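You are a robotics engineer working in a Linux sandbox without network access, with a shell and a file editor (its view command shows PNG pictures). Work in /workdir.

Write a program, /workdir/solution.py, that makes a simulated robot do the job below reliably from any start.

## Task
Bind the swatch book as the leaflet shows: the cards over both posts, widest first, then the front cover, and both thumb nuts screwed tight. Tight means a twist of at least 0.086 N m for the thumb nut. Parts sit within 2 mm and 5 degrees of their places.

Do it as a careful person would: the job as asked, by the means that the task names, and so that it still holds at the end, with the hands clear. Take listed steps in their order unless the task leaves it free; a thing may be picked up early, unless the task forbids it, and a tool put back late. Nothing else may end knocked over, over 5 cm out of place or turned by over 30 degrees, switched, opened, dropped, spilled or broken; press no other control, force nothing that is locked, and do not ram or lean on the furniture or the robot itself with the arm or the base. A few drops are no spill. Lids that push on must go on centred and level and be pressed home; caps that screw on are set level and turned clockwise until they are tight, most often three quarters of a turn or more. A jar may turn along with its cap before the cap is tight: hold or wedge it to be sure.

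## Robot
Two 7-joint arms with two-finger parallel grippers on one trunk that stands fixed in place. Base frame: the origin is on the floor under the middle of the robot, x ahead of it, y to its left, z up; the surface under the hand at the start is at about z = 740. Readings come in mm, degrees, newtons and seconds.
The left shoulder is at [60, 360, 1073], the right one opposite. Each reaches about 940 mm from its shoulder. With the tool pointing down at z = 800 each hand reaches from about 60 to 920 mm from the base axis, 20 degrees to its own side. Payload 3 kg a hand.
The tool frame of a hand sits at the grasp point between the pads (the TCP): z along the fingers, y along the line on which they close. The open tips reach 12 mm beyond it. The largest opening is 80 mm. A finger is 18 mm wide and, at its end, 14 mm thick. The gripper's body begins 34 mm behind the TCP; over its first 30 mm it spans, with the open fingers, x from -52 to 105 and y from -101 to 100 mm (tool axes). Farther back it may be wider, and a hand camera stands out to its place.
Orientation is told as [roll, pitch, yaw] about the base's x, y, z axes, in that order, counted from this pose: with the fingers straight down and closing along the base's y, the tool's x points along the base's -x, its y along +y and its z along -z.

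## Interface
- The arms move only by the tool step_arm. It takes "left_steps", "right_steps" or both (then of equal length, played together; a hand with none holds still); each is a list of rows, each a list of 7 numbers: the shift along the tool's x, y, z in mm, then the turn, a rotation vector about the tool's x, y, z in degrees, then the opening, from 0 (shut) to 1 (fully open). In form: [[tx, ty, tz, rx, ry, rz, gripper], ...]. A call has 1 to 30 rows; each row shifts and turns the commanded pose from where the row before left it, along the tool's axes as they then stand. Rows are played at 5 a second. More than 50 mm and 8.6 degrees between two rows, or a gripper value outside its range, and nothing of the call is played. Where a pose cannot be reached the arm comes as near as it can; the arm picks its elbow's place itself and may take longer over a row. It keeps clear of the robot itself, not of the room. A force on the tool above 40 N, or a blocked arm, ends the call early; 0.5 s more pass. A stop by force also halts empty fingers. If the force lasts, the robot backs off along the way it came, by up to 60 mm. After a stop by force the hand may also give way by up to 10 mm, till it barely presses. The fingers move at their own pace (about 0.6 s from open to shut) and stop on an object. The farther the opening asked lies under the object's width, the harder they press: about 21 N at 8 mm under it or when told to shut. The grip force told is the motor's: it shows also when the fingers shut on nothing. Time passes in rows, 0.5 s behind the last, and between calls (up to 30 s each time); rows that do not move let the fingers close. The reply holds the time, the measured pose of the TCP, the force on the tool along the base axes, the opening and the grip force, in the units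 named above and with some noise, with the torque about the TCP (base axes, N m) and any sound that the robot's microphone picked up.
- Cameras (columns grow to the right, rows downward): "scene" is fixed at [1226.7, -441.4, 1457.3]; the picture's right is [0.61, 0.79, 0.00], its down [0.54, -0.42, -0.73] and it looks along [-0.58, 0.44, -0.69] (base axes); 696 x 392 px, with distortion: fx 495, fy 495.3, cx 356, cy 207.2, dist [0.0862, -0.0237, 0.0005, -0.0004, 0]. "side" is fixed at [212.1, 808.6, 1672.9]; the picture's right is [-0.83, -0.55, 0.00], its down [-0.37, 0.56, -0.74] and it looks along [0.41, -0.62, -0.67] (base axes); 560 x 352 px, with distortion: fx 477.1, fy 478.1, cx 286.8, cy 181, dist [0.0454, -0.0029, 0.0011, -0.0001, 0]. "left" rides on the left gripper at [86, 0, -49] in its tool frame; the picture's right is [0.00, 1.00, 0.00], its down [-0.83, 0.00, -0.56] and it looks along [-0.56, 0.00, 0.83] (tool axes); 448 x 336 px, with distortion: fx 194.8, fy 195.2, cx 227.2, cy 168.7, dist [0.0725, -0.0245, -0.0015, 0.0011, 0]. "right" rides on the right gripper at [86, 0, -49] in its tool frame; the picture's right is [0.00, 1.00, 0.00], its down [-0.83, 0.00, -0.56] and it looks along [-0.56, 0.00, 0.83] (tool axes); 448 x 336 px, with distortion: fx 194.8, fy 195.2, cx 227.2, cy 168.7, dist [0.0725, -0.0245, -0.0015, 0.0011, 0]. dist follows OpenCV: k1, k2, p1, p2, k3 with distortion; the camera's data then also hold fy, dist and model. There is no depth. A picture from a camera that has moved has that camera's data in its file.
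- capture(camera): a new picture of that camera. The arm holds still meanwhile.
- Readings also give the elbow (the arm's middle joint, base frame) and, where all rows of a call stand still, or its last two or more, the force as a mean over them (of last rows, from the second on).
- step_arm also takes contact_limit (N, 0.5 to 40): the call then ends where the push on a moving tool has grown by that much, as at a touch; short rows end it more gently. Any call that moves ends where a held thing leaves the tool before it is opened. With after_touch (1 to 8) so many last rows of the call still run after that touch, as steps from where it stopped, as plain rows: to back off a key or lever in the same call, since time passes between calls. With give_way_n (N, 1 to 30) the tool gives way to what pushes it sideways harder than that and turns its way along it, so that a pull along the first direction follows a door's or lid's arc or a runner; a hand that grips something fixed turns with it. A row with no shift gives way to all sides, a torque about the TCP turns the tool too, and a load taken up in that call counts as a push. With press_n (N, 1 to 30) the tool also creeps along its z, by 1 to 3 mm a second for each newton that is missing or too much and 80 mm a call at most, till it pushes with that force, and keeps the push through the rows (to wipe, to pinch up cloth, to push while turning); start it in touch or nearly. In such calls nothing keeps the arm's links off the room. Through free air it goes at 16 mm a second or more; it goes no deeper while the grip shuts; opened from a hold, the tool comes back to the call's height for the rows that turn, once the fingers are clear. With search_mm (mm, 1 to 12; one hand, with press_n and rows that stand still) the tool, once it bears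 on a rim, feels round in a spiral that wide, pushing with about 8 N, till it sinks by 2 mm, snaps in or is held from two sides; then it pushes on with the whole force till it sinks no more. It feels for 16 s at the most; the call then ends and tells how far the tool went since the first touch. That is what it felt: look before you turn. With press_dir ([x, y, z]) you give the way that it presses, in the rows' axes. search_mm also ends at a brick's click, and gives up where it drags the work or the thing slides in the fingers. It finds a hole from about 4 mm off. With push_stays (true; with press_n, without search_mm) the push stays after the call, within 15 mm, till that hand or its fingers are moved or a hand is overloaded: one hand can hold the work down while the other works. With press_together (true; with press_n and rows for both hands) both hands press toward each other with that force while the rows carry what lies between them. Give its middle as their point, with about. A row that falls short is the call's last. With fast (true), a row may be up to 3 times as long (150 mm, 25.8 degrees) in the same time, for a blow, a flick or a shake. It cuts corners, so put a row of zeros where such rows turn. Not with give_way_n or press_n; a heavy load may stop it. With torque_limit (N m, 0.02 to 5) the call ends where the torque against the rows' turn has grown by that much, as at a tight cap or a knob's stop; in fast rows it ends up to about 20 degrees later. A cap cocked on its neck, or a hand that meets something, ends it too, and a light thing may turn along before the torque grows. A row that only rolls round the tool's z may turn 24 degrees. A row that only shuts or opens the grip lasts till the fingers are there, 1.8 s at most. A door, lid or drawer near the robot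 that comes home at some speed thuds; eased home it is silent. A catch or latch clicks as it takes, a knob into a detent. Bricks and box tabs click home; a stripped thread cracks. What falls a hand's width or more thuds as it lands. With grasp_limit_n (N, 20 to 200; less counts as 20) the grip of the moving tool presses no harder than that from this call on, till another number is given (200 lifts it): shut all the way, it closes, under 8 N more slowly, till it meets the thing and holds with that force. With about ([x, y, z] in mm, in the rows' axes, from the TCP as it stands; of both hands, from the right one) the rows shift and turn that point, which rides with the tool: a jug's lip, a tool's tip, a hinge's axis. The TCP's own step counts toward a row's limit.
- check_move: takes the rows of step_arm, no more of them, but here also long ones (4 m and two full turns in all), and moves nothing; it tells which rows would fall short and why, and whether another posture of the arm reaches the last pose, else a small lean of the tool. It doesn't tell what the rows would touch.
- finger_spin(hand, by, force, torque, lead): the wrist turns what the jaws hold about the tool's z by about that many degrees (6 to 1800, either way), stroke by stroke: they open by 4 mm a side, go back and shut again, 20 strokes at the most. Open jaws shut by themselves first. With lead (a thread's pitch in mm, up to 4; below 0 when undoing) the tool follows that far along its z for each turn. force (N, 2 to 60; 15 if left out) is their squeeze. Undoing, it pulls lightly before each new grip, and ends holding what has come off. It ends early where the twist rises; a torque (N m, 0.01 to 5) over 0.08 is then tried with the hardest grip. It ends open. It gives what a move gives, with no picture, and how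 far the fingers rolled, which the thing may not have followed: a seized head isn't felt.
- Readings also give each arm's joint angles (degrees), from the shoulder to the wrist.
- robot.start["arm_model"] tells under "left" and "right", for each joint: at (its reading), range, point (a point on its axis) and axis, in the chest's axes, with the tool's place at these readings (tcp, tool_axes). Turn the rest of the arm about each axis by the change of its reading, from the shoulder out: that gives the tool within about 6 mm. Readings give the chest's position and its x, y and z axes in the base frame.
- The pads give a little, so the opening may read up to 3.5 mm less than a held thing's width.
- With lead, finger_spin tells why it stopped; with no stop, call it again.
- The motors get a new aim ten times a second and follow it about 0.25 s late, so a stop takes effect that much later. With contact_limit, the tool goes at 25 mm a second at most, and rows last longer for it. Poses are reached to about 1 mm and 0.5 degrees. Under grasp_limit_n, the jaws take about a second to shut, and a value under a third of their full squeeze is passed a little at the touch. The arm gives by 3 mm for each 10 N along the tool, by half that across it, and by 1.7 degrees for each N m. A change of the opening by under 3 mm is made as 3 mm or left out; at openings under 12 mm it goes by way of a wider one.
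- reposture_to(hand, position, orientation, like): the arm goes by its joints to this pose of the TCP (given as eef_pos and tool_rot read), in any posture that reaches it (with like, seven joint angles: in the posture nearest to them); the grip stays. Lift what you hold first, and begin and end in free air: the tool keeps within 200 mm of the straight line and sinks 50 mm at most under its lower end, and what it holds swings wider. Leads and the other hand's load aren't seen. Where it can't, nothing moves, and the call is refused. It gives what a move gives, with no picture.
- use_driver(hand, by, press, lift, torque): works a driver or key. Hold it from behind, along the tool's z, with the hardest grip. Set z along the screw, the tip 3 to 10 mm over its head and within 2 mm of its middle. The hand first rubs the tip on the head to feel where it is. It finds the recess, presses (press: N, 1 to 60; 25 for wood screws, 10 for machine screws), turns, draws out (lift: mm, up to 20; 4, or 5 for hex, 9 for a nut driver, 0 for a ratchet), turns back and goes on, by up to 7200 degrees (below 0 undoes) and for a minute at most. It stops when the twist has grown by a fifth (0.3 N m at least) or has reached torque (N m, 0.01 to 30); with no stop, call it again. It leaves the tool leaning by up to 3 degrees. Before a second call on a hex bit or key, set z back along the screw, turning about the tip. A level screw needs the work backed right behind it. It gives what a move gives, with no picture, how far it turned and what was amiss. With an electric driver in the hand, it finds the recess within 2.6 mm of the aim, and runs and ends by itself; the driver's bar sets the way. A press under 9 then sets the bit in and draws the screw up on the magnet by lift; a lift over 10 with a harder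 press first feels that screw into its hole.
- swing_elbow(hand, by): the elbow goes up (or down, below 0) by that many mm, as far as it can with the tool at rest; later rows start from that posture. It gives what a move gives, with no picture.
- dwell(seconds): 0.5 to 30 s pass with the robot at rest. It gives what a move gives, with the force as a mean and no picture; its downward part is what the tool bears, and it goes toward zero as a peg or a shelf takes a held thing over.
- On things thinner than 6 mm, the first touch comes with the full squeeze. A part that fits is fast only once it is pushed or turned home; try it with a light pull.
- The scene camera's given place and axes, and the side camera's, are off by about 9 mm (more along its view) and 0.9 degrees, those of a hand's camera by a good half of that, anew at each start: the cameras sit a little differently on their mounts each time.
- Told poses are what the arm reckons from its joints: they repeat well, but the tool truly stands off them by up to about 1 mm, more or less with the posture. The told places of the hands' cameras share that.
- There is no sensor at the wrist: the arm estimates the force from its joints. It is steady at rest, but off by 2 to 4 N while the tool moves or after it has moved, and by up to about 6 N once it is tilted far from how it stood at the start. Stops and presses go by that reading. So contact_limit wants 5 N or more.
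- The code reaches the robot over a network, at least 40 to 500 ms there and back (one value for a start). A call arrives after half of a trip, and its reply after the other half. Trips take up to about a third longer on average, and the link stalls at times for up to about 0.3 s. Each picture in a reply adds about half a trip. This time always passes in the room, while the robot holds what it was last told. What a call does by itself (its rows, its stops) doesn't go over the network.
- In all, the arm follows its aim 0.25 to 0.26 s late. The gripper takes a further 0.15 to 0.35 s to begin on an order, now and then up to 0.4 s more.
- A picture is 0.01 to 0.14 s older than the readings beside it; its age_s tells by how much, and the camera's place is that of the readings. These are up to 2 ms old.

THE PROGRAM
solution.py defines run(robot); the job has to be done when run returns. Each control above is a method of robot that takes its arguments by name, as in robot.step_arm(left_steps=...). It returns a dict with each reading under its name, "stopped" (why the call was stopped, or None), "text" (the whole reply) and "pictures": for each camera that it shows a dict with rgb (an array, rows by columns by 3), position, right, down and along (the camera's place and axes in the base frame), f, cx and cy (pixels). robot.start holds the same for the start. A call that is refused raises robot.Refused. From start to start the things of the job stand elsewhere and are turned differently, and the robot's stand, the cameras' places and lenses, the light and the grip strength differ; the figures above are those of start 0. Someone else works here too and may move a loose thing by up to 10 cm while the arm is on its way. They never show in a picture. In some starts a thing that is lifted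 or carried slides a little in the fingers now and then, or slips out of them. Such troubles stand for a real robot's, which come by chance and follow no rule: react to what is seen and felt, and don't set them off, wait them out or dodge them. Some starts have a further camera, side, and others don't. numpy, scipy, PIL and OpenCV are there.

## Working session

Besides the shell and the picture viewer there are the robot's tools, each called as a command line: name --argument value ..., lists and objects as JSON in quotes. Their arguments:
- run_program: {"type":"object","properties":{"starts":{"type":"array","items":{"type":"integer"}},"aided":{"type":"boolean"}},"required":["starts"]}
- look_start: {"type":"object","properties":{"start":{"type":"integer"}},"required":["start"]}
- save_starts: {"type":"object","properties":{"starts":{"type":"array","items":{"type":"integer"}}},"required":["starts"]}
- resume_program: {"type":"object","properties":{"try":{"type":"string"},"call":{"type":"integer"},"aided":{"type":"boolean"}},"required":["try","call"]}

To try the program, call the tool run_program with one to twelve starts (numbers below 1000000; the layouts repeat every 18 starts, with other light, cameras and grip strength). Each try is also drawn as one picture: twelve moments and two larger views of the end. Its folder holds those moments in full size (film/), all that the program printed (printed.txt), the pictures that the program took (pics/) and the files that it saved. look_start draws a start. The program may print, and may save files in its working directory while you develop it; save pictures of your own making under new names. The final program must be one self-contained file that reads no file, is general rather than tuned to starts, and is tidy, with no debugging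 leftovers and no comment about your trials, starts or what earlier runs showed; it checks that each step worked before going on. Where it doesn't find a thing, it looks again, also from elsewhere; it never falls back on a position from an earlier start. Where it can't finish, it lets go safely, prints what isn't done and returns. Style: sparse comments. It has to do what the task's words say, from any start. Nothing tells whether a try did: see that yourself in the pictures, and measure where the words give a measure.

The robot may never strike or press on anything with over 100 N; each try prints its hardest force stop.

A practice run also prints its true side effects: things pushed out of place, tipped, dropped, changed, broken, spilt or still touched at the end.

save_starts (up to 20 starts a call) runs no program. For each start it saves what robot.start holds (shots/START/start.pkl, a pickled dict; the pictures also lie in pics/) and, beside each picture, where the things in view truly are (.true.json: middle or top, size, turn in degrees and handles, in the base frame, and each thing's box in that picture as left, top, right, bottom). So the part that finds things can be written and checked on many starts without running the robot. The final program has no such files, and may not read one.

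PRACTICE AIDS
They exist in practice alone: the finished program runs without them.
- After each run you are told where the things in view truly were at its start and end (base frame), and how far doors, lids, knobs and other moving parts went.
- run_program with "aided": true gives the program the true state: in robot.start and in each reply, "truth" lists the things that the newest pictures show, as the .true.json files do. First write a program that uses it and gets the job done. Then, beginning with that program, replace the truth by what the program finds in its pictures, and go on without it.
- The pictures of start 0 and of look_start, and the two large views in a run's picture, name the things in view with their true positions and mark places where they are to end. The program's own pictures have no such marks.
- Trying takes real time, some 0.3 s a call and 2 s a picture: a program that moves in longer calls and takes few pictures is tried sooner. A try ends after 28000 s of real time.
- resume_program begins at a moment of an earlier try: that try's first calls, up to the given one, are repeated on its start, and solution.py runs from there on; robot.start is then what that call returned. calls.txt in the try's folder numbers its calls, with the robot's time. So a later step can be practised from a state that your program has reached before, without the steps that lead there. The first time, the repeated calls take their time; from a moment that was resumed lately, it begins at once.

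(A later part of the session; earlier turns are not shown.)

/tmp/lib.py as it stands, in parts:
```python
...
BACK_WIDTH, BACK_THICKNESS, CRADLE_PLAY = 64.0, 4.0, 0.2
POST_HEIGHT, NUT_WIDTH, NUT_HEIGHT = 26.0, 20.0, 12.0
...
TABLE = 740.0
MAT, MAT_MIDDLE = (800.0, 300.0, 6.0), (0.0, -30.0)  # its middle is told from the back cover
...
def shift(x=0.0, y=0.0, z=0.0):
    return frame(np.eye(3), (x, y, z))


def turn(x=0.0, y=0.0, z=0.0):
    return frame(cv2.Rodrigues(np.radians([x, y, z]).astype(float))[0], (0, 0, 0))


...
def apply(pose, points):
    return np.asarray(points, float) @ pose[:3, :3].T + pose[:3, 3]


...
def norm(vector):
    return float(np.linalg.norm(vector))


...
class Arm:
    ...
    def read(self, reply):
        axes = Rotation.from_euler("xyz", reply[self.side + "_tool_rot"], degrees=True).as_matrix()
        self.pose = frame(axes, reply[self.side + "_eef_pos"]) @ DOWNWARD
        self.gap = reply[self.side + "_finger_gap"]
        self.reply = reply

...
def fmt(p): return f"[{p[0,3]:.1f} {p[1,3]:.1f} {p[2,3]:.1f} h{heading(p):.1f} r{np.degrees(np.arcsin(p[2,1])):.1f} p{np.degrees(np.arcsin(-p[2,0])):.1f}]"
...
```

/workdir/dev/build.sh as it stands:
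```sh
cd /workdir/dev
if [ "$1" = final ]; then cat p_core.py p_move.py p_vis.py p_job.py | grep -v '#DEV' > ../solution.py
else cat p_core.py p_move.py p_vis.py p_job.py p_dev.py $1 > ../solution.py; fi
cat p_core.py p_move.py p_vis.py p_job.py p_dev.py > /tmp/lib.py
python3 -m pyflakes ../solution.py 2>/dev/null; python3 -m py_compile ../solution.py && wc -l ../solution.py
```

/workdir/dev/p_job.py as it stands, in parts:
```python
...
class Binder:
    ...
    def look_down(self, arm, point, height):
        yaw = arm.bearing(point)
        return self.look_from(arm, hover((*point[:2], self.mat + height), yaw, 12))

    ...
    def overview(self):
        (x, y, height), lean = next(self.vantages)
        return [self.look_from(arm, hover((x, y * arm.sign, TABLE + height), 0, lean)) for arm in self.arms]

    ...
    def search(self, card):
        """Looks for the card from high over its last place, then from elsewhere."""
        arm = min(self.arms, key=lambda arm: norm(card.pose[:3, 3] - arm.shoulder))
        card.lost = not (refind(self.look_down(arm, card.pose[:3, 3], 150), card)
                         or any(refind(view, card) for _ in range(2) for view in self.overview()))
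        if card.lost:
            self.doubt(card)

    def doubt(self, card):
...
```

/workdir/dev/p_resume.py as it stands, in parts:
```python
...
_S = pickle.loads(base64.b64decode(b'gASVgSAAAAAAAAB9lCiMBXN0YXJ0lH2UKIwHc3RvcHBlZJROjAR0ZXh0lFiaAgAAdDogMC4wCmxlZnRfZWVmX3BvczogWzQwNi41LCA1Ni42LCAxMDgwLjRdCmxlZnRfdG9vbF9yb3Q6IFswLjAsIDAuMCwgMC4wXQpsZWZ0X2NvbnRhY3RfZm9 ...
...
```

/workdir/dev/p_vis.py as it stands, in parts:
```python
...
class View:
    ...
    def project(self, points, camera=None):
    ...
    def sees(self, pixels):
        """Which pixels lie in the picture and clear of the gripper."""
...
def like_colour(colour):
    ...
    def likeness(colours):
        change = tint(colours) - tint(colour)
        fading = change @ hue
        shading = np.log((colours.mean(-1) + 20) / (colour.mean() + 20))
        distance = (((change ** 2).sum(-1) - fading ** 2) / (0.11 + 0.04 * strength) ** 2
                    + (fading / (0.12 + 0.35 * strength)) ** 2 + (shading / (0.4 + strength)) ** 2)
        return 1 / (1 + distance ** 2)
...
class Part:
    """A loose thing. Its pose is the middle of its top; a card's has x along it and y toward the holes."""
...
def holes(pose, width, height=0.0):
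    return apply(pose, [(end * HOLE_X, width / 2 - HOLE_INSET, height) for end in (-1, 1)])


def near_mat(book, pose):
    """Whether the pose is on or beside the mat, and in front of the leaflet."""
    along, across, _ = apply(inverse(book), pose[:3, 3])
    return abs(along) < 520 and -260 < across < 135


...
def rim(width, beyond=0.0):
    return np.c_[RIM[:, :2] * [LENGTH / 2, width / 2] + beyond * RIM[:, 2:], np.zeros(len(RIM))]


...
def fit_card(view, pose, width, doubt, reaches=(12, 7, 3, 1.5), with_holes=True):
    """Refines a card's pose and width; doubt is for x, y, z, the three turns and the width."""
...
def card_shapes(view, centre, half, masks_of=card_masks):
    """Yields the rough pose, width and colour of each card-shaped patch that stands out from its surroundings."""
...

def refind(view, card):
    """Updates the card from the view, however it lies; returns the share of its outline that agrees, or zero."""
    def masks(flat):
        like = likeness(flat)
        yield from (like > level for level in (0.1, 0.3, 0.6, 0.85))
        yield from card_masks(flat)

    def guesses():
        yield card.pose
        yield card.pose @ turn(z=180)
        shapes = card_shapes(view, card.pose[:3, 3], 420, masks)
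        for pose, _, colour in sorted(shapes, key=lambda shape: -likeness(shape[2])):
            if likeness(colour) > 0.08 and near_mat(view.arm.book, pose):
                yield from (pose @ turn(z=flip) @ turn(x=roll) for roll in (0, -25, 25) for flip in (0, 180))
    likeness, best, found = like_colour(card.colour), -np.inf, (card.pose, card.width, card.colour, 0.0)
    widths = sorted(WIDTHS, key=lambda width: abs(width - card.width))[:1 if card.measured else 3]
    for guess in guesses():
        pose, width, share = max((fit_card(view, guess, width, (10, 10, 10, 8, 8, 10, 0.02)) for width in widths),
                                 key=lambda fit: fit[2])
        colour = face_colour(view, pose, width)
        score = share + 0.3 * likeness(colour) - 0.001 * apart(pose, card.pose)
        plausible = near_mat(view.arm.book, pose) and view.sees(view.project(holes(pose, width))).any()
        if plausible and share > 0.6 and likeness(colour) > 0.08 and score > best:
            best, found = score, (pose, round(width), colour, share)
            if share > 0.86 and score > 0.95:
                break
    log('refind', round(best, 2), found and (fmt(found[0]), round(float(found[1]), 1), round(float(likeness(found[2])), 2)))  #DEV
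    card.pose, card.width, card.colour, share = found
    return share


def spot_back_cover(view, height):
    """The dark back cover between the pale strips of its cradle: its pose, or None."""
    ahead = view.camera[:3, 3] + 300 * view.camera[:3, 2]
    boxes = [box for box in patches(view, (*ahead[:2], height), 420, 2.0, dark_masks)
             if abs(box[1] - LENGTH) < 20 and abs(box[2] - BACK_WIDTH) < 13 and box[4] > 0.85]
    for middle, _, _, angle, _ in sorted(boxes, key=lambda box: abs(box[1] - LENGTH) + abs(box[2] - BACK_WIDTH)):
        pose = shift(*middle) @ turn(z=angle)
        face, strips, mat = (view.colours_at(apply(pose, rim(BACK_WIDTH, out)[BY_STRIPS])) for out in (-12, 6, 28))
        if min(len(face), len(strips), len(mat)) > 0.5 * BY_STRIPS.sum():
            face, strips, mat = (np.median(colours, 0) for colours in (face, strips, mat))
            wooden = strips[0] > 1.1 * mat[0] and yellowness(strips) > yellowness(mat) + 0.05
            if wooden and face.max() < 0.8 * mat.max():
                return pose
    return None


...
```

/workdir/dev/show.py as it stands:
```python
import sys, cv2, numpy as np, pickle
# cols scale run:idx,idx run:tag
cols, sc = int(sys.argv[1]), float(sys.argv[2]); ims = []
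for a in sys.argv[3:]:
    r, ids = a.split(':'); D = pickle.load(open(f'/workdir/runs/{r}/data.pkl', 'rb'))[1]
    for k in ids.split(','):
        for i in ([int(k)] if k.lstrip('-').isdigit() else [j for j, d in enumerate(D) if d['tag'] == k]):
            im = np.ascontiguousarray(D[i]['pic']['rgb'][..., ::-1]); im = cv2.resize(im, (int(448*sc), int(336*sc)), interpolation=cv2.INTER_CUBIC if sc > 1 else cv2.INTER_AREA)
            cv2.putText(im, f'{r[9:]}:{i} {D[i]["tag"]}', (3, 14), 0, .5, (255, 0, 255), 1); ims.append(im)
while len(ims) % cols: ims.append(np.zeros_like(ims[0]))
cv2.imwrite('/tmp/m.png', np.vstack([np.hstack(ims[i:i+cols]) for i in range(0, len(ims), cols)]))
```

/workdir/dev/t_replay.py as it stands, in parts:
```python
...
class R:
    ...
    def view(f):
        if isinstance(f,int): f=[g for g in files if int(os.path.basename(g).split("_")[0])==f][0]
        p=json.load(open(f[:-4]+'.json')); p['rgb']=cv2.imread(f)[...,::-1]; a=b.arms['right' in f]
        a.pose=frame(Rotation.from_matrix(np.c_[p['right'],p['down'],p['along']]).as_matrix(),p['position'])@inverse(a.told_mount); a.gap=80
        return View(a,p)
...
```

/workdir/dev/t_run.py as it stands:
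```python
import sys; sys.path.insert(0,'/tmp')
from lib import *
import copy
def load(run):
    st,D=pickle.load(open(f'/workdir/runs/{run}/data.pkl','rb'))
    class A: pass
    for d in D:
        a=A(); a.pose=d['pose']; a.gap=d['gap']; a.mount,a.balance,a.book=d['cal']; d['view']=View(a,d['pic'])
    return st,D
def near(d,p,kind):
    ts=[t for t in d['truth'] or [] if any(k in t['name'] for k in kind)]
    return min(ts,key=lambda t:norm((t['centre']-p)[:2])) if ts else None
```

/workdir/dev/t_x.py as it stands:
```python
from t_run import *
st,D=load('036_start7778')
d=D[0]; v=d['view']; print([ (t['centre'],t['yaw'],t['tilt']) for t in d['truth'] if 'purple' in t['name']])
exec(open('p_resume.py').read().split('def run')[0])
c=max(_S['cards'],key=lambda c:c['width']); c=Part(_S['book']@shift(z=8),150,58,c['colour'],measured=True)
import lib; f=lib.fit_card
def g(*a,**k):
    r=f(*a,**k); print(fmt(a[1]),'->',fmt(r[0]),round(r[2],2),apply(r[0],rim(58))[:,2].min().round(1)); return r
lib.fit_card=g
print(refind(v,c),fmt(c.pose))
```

```bash
cd /workdir/dev; python3 - <<'E'
def edit(f,*pairs):
    s=open(f).read()
    for a,b in pairs:
        assert s.count(a)==1,a
        s=s.replace(a,b)
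    open(f,'w').write(s)
edit('p_job.py',
('''        arm = min(self.arms, key=lambda arm: norm(card.pose[:3, 3] - arm.shoulder))
        card.lost = not (refind(self.look_down(arm, card.pose[:3, 3], 150), card)
                         or any(refind(view, card) for _ in range(2) for view in self.overview()))
        if card.lost:
            self.doubt(card)
''','''        def seen_from_above():
            arm = min(self.arms, key=lambda arm: norm(card.pose[:3, 3] - arm.shoulder))
            return refind(self.look_down(arm, card.pose[:3, 3], 150), card)
        card.lost = False
        if seen_from_above():
            return
        if any(refind(view, card) for _ in range(2) for view in self.overview()):
            seen_from_above()
        else:
            self.doubt(card)
'''))
edit('p_vis.py',
('''def refind(view, card):''','''def fit_lying_card(view, guess, width):
    """As fit_card; a fit that reaches under the table is drawn toward the camera and made again."""
    doubt = (10, 10, 10, 8, 8, 10, 0.02)
    pose, _, share = fit_card(view, guess, width, doubt)
    sunk, sight = TABLE - apply(pose, rim(width))[:, 2].min(), (view.camera - pose)[:3, 3]
    if sunk > 3:
        pose, _, share = fit_card(view, shift(*sight / sight[2] * (sunk + MAT[2])) @ pose, width, doubt)
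    return pose, width, share


def refind(view, card):'''),
('''        pose, width, share = max((fit_card(view, guess, width, (10, 10, 10, 8, 8, 10, 0.02)) for width in widths),
                                 key=lambda fit: fit[2])
''','''        pose, width, share = max((fit_lying_card(view, guess, width) for width in widths), key=lambda fit: fit[2])
'''),
("(pose, round(width), colour, share)","(pose, width, colour, share)"))
E
sh build.sh p_resume.py; sed -i 's/d=D\[0\]/d=D[2]/' t_x.py; python3 t_x.py; python3 show.py 3 1 036_start7778:0 036_start7778:1 036_start7778:2
```

```text
1471 ../solution.py
[([757.0, -127.0, 779.0], -85.0, 79)]
[740.6 -103.5 758.0 h-89.8 r0.0 p-0.0] -> [734.5 -104.3 747.7 h-89.3 r-20.4 p0.9] 0.55 736.5
[729.6 -106.8 757.2 h-89.3 r-20.4 p0.9] -> [732.8 -104.4 750.1 h-89.6 r-22.4 p0.2] 0.57 738.8
[740.6 -103.5 758.0 h90.2 r0.0 p-0.0] -> [733.7 -104.3 748.0 h90.6 r22.1 p-0.3] 0.47 736.7
[729.0 -106.8 757.3 h90.6 r22.1 p-0.3] -> [730.8 -104.4 751.7 h90.4 r25.9 p0.4] 0.5 738.5
[773.5 -119.6 758.0 h96.6 r0.0 p-0.0] -> [774.8 -128.3 758.2 h94.3 r5.6 p1.7] 0.57 753.2
[773.5 -119.6 758.0 h-83.4 r0.0 p-0.0] -> [759.4 -123.0 780.2 h-82.3 r-11.2 p3.1] 0.55 770.6
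[773.5 -119.6 758.0 h96.6 r-25.0 p-0.0] -> [777.8 -127.6 753.7 h95.1 r4.1 p0.6] 0.57 750.8
[773.5 -119.6 758.0 h-83.4 r-25.0 p-0.0] -> [757.2 -123.4 783.7 h-83.3 r-12.4 p1.6] 0.6 775.4
[773.5 -119.6 758.0 h96.6 r25.0 p-0.0] -> [767.5 -126.4 768.8 h94.4 r8.8 p1.7] 0.54 762.2
[773.5 -119.6 758.0 h-83.4 r25.0 p-0.0] -> [780.0 -127.4 750.2 h-85.3 r-3.2 p-1.1] 0.62 747.1
[731.9 -109.5 758.0 h87.9 r0.0 p-0.0] -> [733.1 -104.4 748.9 h90.5 r22.8 p0.0] 0.51 737.6
[731.9 -109.5 758.0 h-92.1 r0.0 p-0.0] -> [734.1 -104.4 748.4 h-89.4 r-20.6 p0.6] 0.56 737.5
[731.9 -109.5 758.0 h87.9 r-25.0 p-0.0] -> [739.4 -104.2 749.9 h89.4 r-3.2 p2.1] 0.46 745.7
[731.9 -109.5 758.0 h-92.1 r-25.0 p-0.0] -> [732.3 -104.4 750.6 h-89.7 r-23.4 p-0.1] 0.56 738.9
[731.9 -109.5 758.0 h87.9 r25.0 p-0.0] -> [730.7 -104.4 751.8 h90.4 r26.0 p0.5] 0.51 738.5
[731.9 -109.5 758.0 h-92.1 r25.0 p-0.0] -> [734.9 -104.3 747.3 h-89.2 r-19.3 p1.0] 0.54 736.5
[730.0 -106.8 756.9 h-89.2 r-19.3 p1.0] -> [733.0 -104.4 749.9 h-89.6 r-22.2 p0.3] 0.57 738.6
0.6228070175438597 [780.0 -127.4 750.2 h-85.3 r-3.2 p-1.1]
```

View /tmp/m.png

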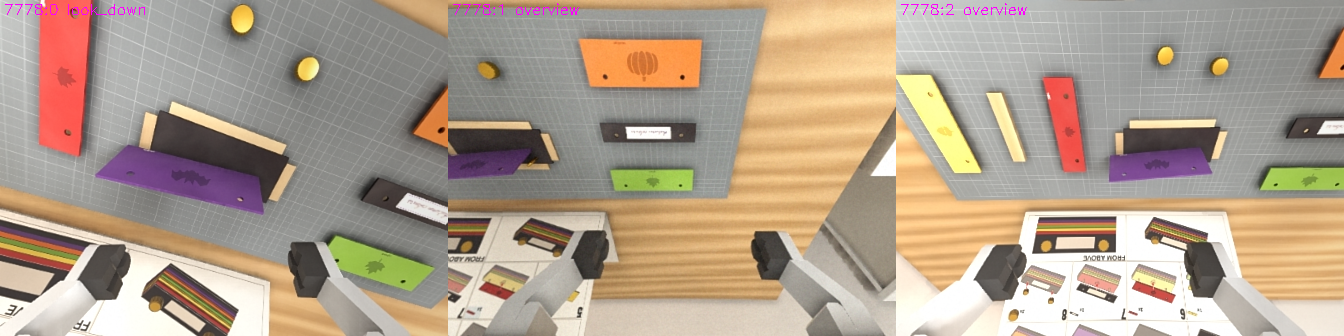

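```bash
cd /workdir/dev; python3 - <<'E'
import re
def edit(f,*pairs):
    s=open(f).read()
    for a,b in pairs:
        assert s.count(a)==1,a
        s=s.replace(a,b)
    open(f,'w').write(s)
s=open('p_vis.py').read(); i=s.index('def fit_lying_card'); j=s.index('def refind'); open('p_vis.py','w').write(s[:i]+s[j:])
edit('p_vis.py',
('''        pose, width, share = max((fit_lying_card(view, guess, width) for width in widths), key=lambda fit: fit[2])
''','''        pose, width, share = max((fit_card(view, guess, width, (10, 10, 10, 8, 8, 10, 0.02)) for width in widths),
                                 key=lambda fit: fit[2])
'''),
("(pose, width, colour, share)","(pose, round(width), colour, share)"),
('''        shapes = card_shapes(view, card.pose[:3, 3], 420, masks)
        for pose, _, colour in sorted(shapes, key=lambda shape: -likeness(shape[2])):
            if likeness(colour) > 0.08 and near_mat(view.arm.book, pose):
                yield from (pose @ turn(z=flip) @ turn(x=roll) for roll in (0, -25, 25) for flip in (0, 180))
''','''        for level, rolls in ((card.pose[2, 3], (0, -25, 25)), (view.arm.book[2, 3] + POST_HEIGHT, (-65, 65))):
            shapes = card_shapes(view, (*card.pose[:2, 3], level), 420, masks)
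            for pose, _, colour in sorted(shapes, key=lambda shape: -likeness(shape[2])):
                if likeness(colour) > 0.08 and near_mat(view.arm.book, pose):
                    yield from (pose @ turn(z=flip) @ turn(x=roll) for roll in rolls for flip in (0, 180))
'''),
('''        plausible = near_mat(view.arm.book, pose) and view.sees(view.project(holes(pose, width))).any()
''','''        plausible = (near_mat(view.arm.book, pose) and view.sees(view.project(holes(pose, width))).any()
                     and apply(pose, rim(width))[:, 2].min() > TABLE - 5)
'''))
E
sh build.sh p_resume.py; cat > t_x.py <<'E'
from t_run import *
st,D=load('036_start7778')
exec(open('p_resume.py').read().split('def run')[0])
for i,d in enumerate(D[:14]):
    c=max(_S['cards'],key=lambda c:c['width']); c=Part(_S['book']@shift(z=8),150,58,c['colour'],measured=True)
    t=time.time(); s=refind(d['view'],c)
    print(i,d['tag'],round(s,2),fmt(c.pose),[ (t['centre'],t['yaw'],t['tilt']) for t in d['truth'] if 'purple' in t['name']],round(time.time()-t,1))
E
python3 t_x.py
```

```text
1464 ../solution.py
0 look_down 0.96 [755.3 -127.0 778.2 h-84.4 r79.5 p0.1] [([757.0, -127.0, 779.0], -85.0, 79)] 1.1
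1 overview 0.92 [760.1 -127.6 777.2 h-84.3 r80.4 p0.3] [([757.0, -127.0, 779.0], -85.0, 79)] 2.3
2 overview 0.89 [754.9 -127.0 778.9 h-84.2 r80.2 p0.2] [([757.0, -127.0, 779.0], -85.0, 79)] 1.1
3 look_down 0.96 [747.8 -130.0 766.6 h-101.4 r32.5 p0.9] [([749.0, -130.0, 767.0], -102.0, 32)] 0.3
4 reach_card 0.91 [748.2 -130.4 766.9 h-101.4 r31.4 p0.3] [([749.0, -130.0, 767.0], -102.0, 32)] 0.3
5 look_down 0.92 [754.4 -131.6 769.0 h-101.9 r37.8 p0.7] [([755.0, -132.0, 769.0], -102.0, 38)] 0.3
6 reach_card 0.89 [754.7 -131.6 769.1 h-101.9 r37.3 p0.1] [([755.0, -132.0, 769.0], -102.0, 38)] 0.5
7 look_down 0.97 [754.2 -132.0 768.2 h-105.6 r36.7 p0.8] [([755.0, -132.0, 768.0], -106.0, 37)] 0.3
8 reach_card 0.87 [754.5 -132.4 768.7 h-105.6 r35.9 p-0.0] [([755.0, -132.0, 768.0], -106.0, 37)] 0.3
9 look_down 0.97 [719.2 -163.4 751.8 h-123.0 r0.4 p0.5] [([720.0, -163.0, 751.0], -123.0, 0)] 0.3
10 reach_card 0.92 [719.8 -162.5 752.0 h-123.1 r-0.1 p-0.2] [([720.0, -163.0, 751.0], -123.0, 0)] 0.3
11 look_down 0.97 [719.4 -162.8 751.6 h-123.2 r-0.3 p0.9] [([719.0, -163.0, 751.0], -124.0, 0)] 0.2
12 reach_card 0.91 [719.6 -162.2 752.3 h-123.4 r-0.5 p-0.1] [([719.0, -163.0, 751.0], -124.0, 0)] 0.3
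13 held_card 0.0 [740.6 -103.5 758.0 h-89.8 r0.0 p-0.0] [([720.0, -163.0, 792.0], -124.0, 0)] 0.3
```

```bash
cd /workdir/dev; python3 - <<'E'
s=open('p_vis.py').read()
i=s.index('def refind'); j=s.index('def spot_back_cover'); t=s[i:j]
t=t.replace('view.arm.book','book').replace('> TABLE - 5)','> book[2, 3] - BACK_THICKNESS - MAT[2] - 5)')
t=t.replace('''    likeness, best, found = like_colour(card.colour), -np.inf, (card.pose, card.width, card.colour, 0.0)
''','''    book, likeness = view.arm.book, like_colour(card.colour)
    best, found = -np.inf, (card.pose, card.width, card.colour, 0.0)
''')
open('p_vis.py','w').write(s[:i]+t+s[j:]); print(t)
E
sh build.sh p_resume.py; python3 t_x.py | head -3
```

```text
def refind(view, card):
    """Updates the card from the view, however it lies; returns the share of its outline that agrees, or zero."""
    def masks(flat):
        like = likeness(flat)
        yield from (like > level for level in (0.1, 0.3, 0.6, 0.85))
        yield from card_masks(flat)

    def guesses():
        yield card.pose
        yield card.pose @ turn(z=180)
        for level, rolls in ((card.pose[2, 3], (0, -25, 25)), (book[2, 3] + POST_HEIGHT, (-65, 65))):
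            shapes = card_shapes(view, (*card.pose[:2, 3], level), 420, masks)
            for pose, _, colour in sorted(shapes, key=lambda shape: -likeness(shape[2])):
                if likeness(colour) > 0.08 and near_mat(book, pose):
                    yield from (pose @ turn(z=flip) @ turn(x=roll) for roll in rolls for flip in (0, 180))
    book, likeness = view.arm.book, like_colour(card.colour)
    best, found = -np.inf, (card.pose, card.width, card.colour, 0.0)
    widths = sorted(WIDTHS, key=lambda width: abs(width - card.width))[:1 if card.measured else 3]
    for guess in guesses():
        pose, width, share = max((fit_card(view, guess, width, (10, 10, 10, 8, 8, 10, 0.02)) for width in widths),
                                 key=lambda fit: fit[2])
        colour = face_colour(view, pose, width)
        score = share + 0.3 * likeness(colour) - 0.001 * apart(pose, card.pose)
        plausible = (near_mat(book, pose) and view.sees(view.project(holes(pose, width))).any()
                     and apply(pose, rim(width))[:, 2].min() > book[2, 3] - BACK_THICKNESS - MAT[2] - 5)
        if plausible and share > 0.6 and likeness(colour) > 0.08 and score > best:
            best, found = score, (pose, round(width), colour, share)
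            if share > 0.86 and score > 0.95:
                break
    log('refind', round(best, 2), found and (fmt(found[0]), round(float(found[1]), 1), round(float(likeness(found[2])), 2)))  #DEV
    card.pose, card.width, card.colour, share = found
    return share



1465 ../solution.py
0 look_down 0.96 [755.3 -127.0 778.2 h-84.4 r79.5 p0.1] [([757.0, -127.0, 779.0], -85.0, 79)] 1.0
1 overview 0.92 [760.1 -127.6 777.2 h-84.3 r80.4 p0.3] [([757.0, -127.0, 779.0], -85.0, 79)] 2.3
2 overview 0.89 [754.9 -127.0 778.9 h-84.2 r80.2 p0.2] [([757.0, -127.0, 779.0], -85.0, 79)] 1.1
```

resume_program --try "034_start7778" --call 51 --aided true

```text
start 7778: the program ran to its end; ended at 352 s after 134 calls; force stops 0; side effects: none; picture: runs/037_start7778/film.png
truly, at the start (base frame, mm): purple swatch card middle [710.0, -355.0, 755.0], turned 0.0 degrees; orange swatch card middle [615.0, 145.0, 755.0], turned -90.0 degrees; green swatch card middle [805.0, 145.0, 755.0], turned -90.0 degrees; yellow swatch card middle [710.0, -445.0, 755.0], turned 0.0 degrees; red swatch card middle [710.0, -265.0, 755.0], turned 0.0 degrees; front cover middle [710.0, 145.0, 755.0], turned -90.0 degrees; thumb nut middle [625.0, -58.0, 752.0], turned -90.0 degrees; thumb nut middle [612.0, -128.0, 752.0], turned 70.0 degrees; swatch project board middle [710.0, -105.0, 747.0], turned -90.0 degrees; back cover middle [740.0, -105.0, 761.0], turned -90.0 degrees
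truly, at the end (base frame, mm): purple swatch card middle [744.0, -105.0, 751.0], turned -90.0 degrees; orange swatch card middle [747.0, -105.0, 754.0], turned -90.0 degrees; green swatch card middle [749.0, -105.0, 757.0], turned -90.0 degrees; yellow swatch card middle [752.0, -105.0, 760.0], turned -90.0 degrees; red swatch card middle [754.0, -105.0, 763.0], turned -90.0 degrees; front cover middle [757.0, -105.0, 766.0], turned -90.0 degrees; thumb nut middle [626.0, -58.0, 752.0], turned -90.0 degrees; thumb nut middle [613.0, -128.0, 752.0], turned 70.0 degrees; swatch project board middle [711.0, -105.0, 747.0], turned -90.0 degrees; back cover middle [741.0, -105.0, 761.0], turned -90.0 degrees
58 True
53 True
48 True
43 True
38 True
32 True
```

```bash
cd /workdir; r=$(ls -d runs/*_start7778 | tail -1); echo $r; grep -E '^(TROUBLE|drag|book|==)' $r/log.txt | cut -c1-170; sh dev/build.sh p_fault2.py
```

```text
runs/037_start7778
== bind_card (58,)
drag 2 [755.2 -127.3 778.5 h-84.4 r79.5 p0.2] -> [755.6 -131.3 772.8 h-84.4 r0.0 p-15.3] -4.1 right [739.2 -33.8 764.2 h-174.4 r0.0 p-8.0] 0.9
== bind_card (53,)
== bind_card (48,)
== bind_card (43,)
== bind_card (38,)
== bind_card (32,)
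1479 ../solution.py
```

run_program --starts '[82,83,92,98,99,103]' --aided true

```text
start 82: the program ran to its end; ended at 1089 s after 506 calls; force stops 0; side effects: none; picture: runs/038_start82/film.png
truly, at the start (base frame, mm): purple swatch card middle [710.0, -255.0, 755.0], turned 0.0 degrees; orange swatch card middle [615.0, 245.0, 755.0], turned -90.0 degrees; green swatch card middle [805.0, 245.0, 755.0], turned -90.0 degrees; yellow swatch card middle [710.0, -345.0, 755.0], turned 0.0 degrees; red swatch card middle [710.0, -165.0, 755.0], turned 0.0 degrees; front cover middle [710.0, 245.0, 755.0], turned -90.0 degrees; thumb nut middle [625.0, 42.0, 752.0], turned -90.0 degrees; thumb nut middle [642.0, -28.0, 752.0], turned -70.0 degrees; swatch project board middle [710.0, -5.0, 747.0], turned -90.0 degrees; back cover middle [740.0, -5.0, 761.0], turned -90.0 degrees
truly, at the end (base frame, mm): purple swatch card middle [742.0, -5.0, 751.0], turned -90.0 degrees; orange swatch card middle [746.0, -5.0, 754.0], turned -90.0 degrees; green swatch card middle [747.0, -5.0, 757.0], turned -90.0 degrees; yellow swatch card middle [750.0, -5.0, 760.0], turned -90.0 degrees; red swatch card middle [753.0, -5.0, 763.0], turned -90.0 degrees; front cover middle [756.0, -5.0, 766.0], turned -90.0 degrees; thumb nut middle [625.0, 42.0, 752.0], turned -90.0 degrees; thumb nut middle [642.0, -28.0, 752.0], turned -70.0 degrees

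start 83: the program ran to its end; ended at 1185 s after 523 calls; force stops 0; side effects: none; picture: runs/038_start83/film.png
truly, at the start (base frame, mm): purple swatch card middle [760.0, -255.0, 755.0], turned 0.0 degrees; orange swatch card middle [665.0, 245.0, 755.0], turned -90.0 degrees; green swatch card middle [855.0, 245.0, 755.0], turned -90.0 degrees; yellow swatch card middle [760.0, -345.0, 755.0], turned 0.0 degrees; red swatch card middle [760.0, -165.0, 755.0], turned 0.0 degrees; front cover middle [760.0, 245.0, 755.0], turned -90.0 degrees; thumb nut middle [675.0, 42.0, 752.0], turned -90.0 degrees; thumb nut middle [677.0, -34.0, 752.0], turned -105.0 degrees; swatch project board middle [760.0, -5.0, 747.0], turned -90.0 degrees; back cover middle [790.0, -5.0, 761.0], turned -90.0 degrees
truly, at the end (base frame, mm): purple swatch card middle [792.0, -6.0, 751.0], turned -90.0 degrees; orange swatch card middle [794.0, -6.0, 754.0], turned -90.0 degrees; green swatch card middle [796.0, -6.0, 757.0], turned -90.0 degrees; yellow swatch card middle [799.0, -6.0, 760.0], turned -90.0 degrees; red swatch card middle [801.0, -5.0, 763.0], turned -90.0 degrees; front cover middle [804.0, -5.0, 766.0], turned -90.0 degrees; thumb nut middle [673.0, 41.0, 752.0], turned -90.0 degrees; thumb nut middle [675.0, -35.0, 752.0], turned -104.0 degrees

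start 92: the program ran to its end; ended at 1000 s after 467 calls; force stops 0; side effects: none; picture: runs/038_start92/film.png
truly, at the start (base frame, mm): purple swatch card middle [710.0, -355.0, 755.0], turned 0.0 degrees; orange swatch card middle [615.0, 145.0, 755.0], turned -90.0 degrees; green swatch card middle [805.0, 145.0, 755.0], turned -90.0 degrees; yellow swatch card middle [710.0, -445.0, 755.0], turned 0.0 degrees; red swatch card middle [710.0, -265.0, 755.0], turned 0.0 degrees; front cover middle [710.0, 145.0, 755.0], turned -90.0 degrees; thumb nut middle [625.0, -58.0, 752.0], turned -90.0 degrees; thumb nut middle [612.0, -128.0, 752.0], turned 70.0 degrees; swatch project board middle [710.0, -105.0, 747.0], turned -90.0 degrees; back cover middle [740.0, -105.0, 761.0], turned -90.0 degrees
truly, at the end (base frame, mm): purple swatch card middle [742.0, -105.0, 751.0], turned -90.0 degrees; orange swatch card middle [745.0, -106.0, 754.0], turned -90.0 degrees; green swatch card middle [748.0, -105.0, 757.0], turned -90.0 degrees; yellow swatch card middle [750.0, -105.0, 760.0], turned -90.0 degrees; red swatch card middle [751.0, -105.0, 763.0], turned -90.0 degrees; front cover middle [755.0, -106.0, 766.0], turned -90.0 degrees; thumb nut middle [624.0, -59.0, 752.0], turned -90.0 degrees; thumb nut middle [611.0, -129.0, 752.0], turned 70.0 degrees; swatch project board middle [709.0, -105.0, 747.0], turned -90.0 degrees; back cover middle [739.0, -105.0, 761.0], turned -90.0 degrees

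start 98: the program ran to its end; ended at 976 s after 441 calls; force stops 0; side effects: none; picture: runs/038_start98/film.png
truly, at the start (base frame, mm): purple swatch card middle [760.0, -155.0, 755.0], turned 0.0 degrees; orange swatch card middle [665.0, 345.0, 755.0], turned -90.0 degrees; green swatch card middle [855.0, 345.0, 755.0], turned -90.0 degrees; yellow swatch card middle [760.0, -245.0, 755.0], turned 0.0 degrees; red swatch card middle [760.0, -65.0, 755.0], turned 0.0 degrees; front cover middle [760.0, 345.0, 755.0], turned -90.0 degrees; thumb nut middle [682.0, 162.0, 752.0], turned 132.0 degrees; thumb nut middle [675.0, 48.0, 752.0], turned -90.0 degrees; swatch project board middle [760.0, 95.0, 747.0], turned -90.0 degrees; back cover middle [790.0, 95.0, 761.0], turned -90.0 degrees
truly, at the end (base frame, mm): purple swatch card middle [793.0, 95.0, 751.0], turned -90.0 degrees; orange swatch card middle [796.0, 95.0, 754.0], turned -90.0 degrees; green swatch card middle [797.0, 95.0, 757.0], turned -90.0 degrees; yellow swatch card middle [800.0, 95.0, 760.0], turned -90.0 degrees; red swatch card middle [803.0, 94.0, 763.0], turned -90.0 degrees; front cover middle [806.0, 94.0, 766.0], turned -90.0 degrees; thumb nut middle [682.0, 162.0, 752.0], turned 132.0 degrees; thumb nut middle [675.0, 48.0, 752.0], turned -90.0 degrees; swatch project board middle [760.0, 95.0, 747.0], turned -90.0 degrees; back cover middle [790.0, 95.0, 761.0], turned -90.0 degrees

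start 99: the program ran to its end; ended at 1654 s after 682 calls; force stops 0; side effects: none; picture: runs/038_start99/film.png
truly, at the start (base frame, mm): purple swatch card middle [760.0, -305.0, 755.0], turned 0.0 degrees; orange swatch card middle [665.0, 195.0, 755.0], turned -90.0 degrees; green swatch card middle [855.0, 195.0, 755.0], turned -90.0 degrees; yellow swatch card middle [760.0, -395.0, 755.0], turned 0.0 degrees; red swatch card middle [760.0, -215.0, 755.0], turned 0.0 degrees; front cover middle [760.0, 195.0, 755.0], turned -90.0 degrees; thumb nut middle [675.0, -8.0, 752.0], turned -90.0 degrees; thumb nut middle [678.0, -71.0, 752.0], turned 41.0 degrees; swatch project board middle [760.0, -55.0, 747.0], turned -90.0 degrees; back cover middle [790.0, -55.0, 761.0], turned -90.0 degrees
truly, at the end (base frame, mm): purple swatch card middle [792.0, -33.0, 751.0], turned -90.0 degrees; orange swatch card middle [796.0, -33.0, 754.0], turned -90.0 degrees; green swatch card middle [798.0, -33.0, 757.0], turned -90.0 degrees; yellow swatch card middle [760.0, -404.0, 747.0], turned 0.0 degrees; red swatch card middle [760.0, -193.0, 755.0], turned -1.0 degrees; front cover middle [760.0, 216.0, 755.0], turned -90.0 degrees; thumb nut middle [675.0, 13.0, 752.0], turned -90.0 degrees; thumb nut middle [678.0, -50.0, 752.0], turned 41.0 degrees

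start 103: the program ran to its end; ended at 1108 s after 515 calls; force stops 0; side effects: none; picture: runs/038_start103/film.png
truly, at the start (base frame, mm): purple swatch card middle [710.0, -255.0, 755.0], turned 0.0 degrees; orange swatch card middle [615.0, 245.0, 755.0], turned -90.0 degrees; green swatch card middle [805.0, 245.0, 755.0], turned -90.0 degrees; yellow swatch card middle [710.0, -345.0, 755.0], turned 0.0 degrees; red swatch card middle [710.0, -165.0, 755.0], turned 0.0 degrees; front cover middle [710.0, 245.0, 755.0], turned -90.0 degrees; thumb nut middle [625.0, 42.0, 752.0], turned -90.0 degrees; thumb nut middle [632.0, -29.0, 752.0], turned 131.0 degrees; swatch project board middle [710.0, -5.0, 747.0], turned -90.0 degrees; back cover middle [740.0, -5.0, 761.0], turned -90.0 degrees
truly, at the end (base frame, mm): purple swatch card middle [742.0, -5.0, 751.0], turned -90.0 degrees; orange swatch card middle [745.0, -5.0, 754.0], turned -90.0 degrees; green swatch card middle [748.0, -5.0, 757.0], turned -90.0 degrees; yellow swatch card middle [750.0, -6.0, 760.0], turned -90.0 degrees; red swatch card middle [753.0, -5.0, 763.0], turned -90.0 degrees; front cover middle [755.0, -5.0, 766.0], turned -90.0 degrees; thumb nut middle [625.0, 42.0, 752.0], turned -90.0 degrees; thumb nut middle [632.0, -29.0, 752.0], turned 131.0 degrees
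```

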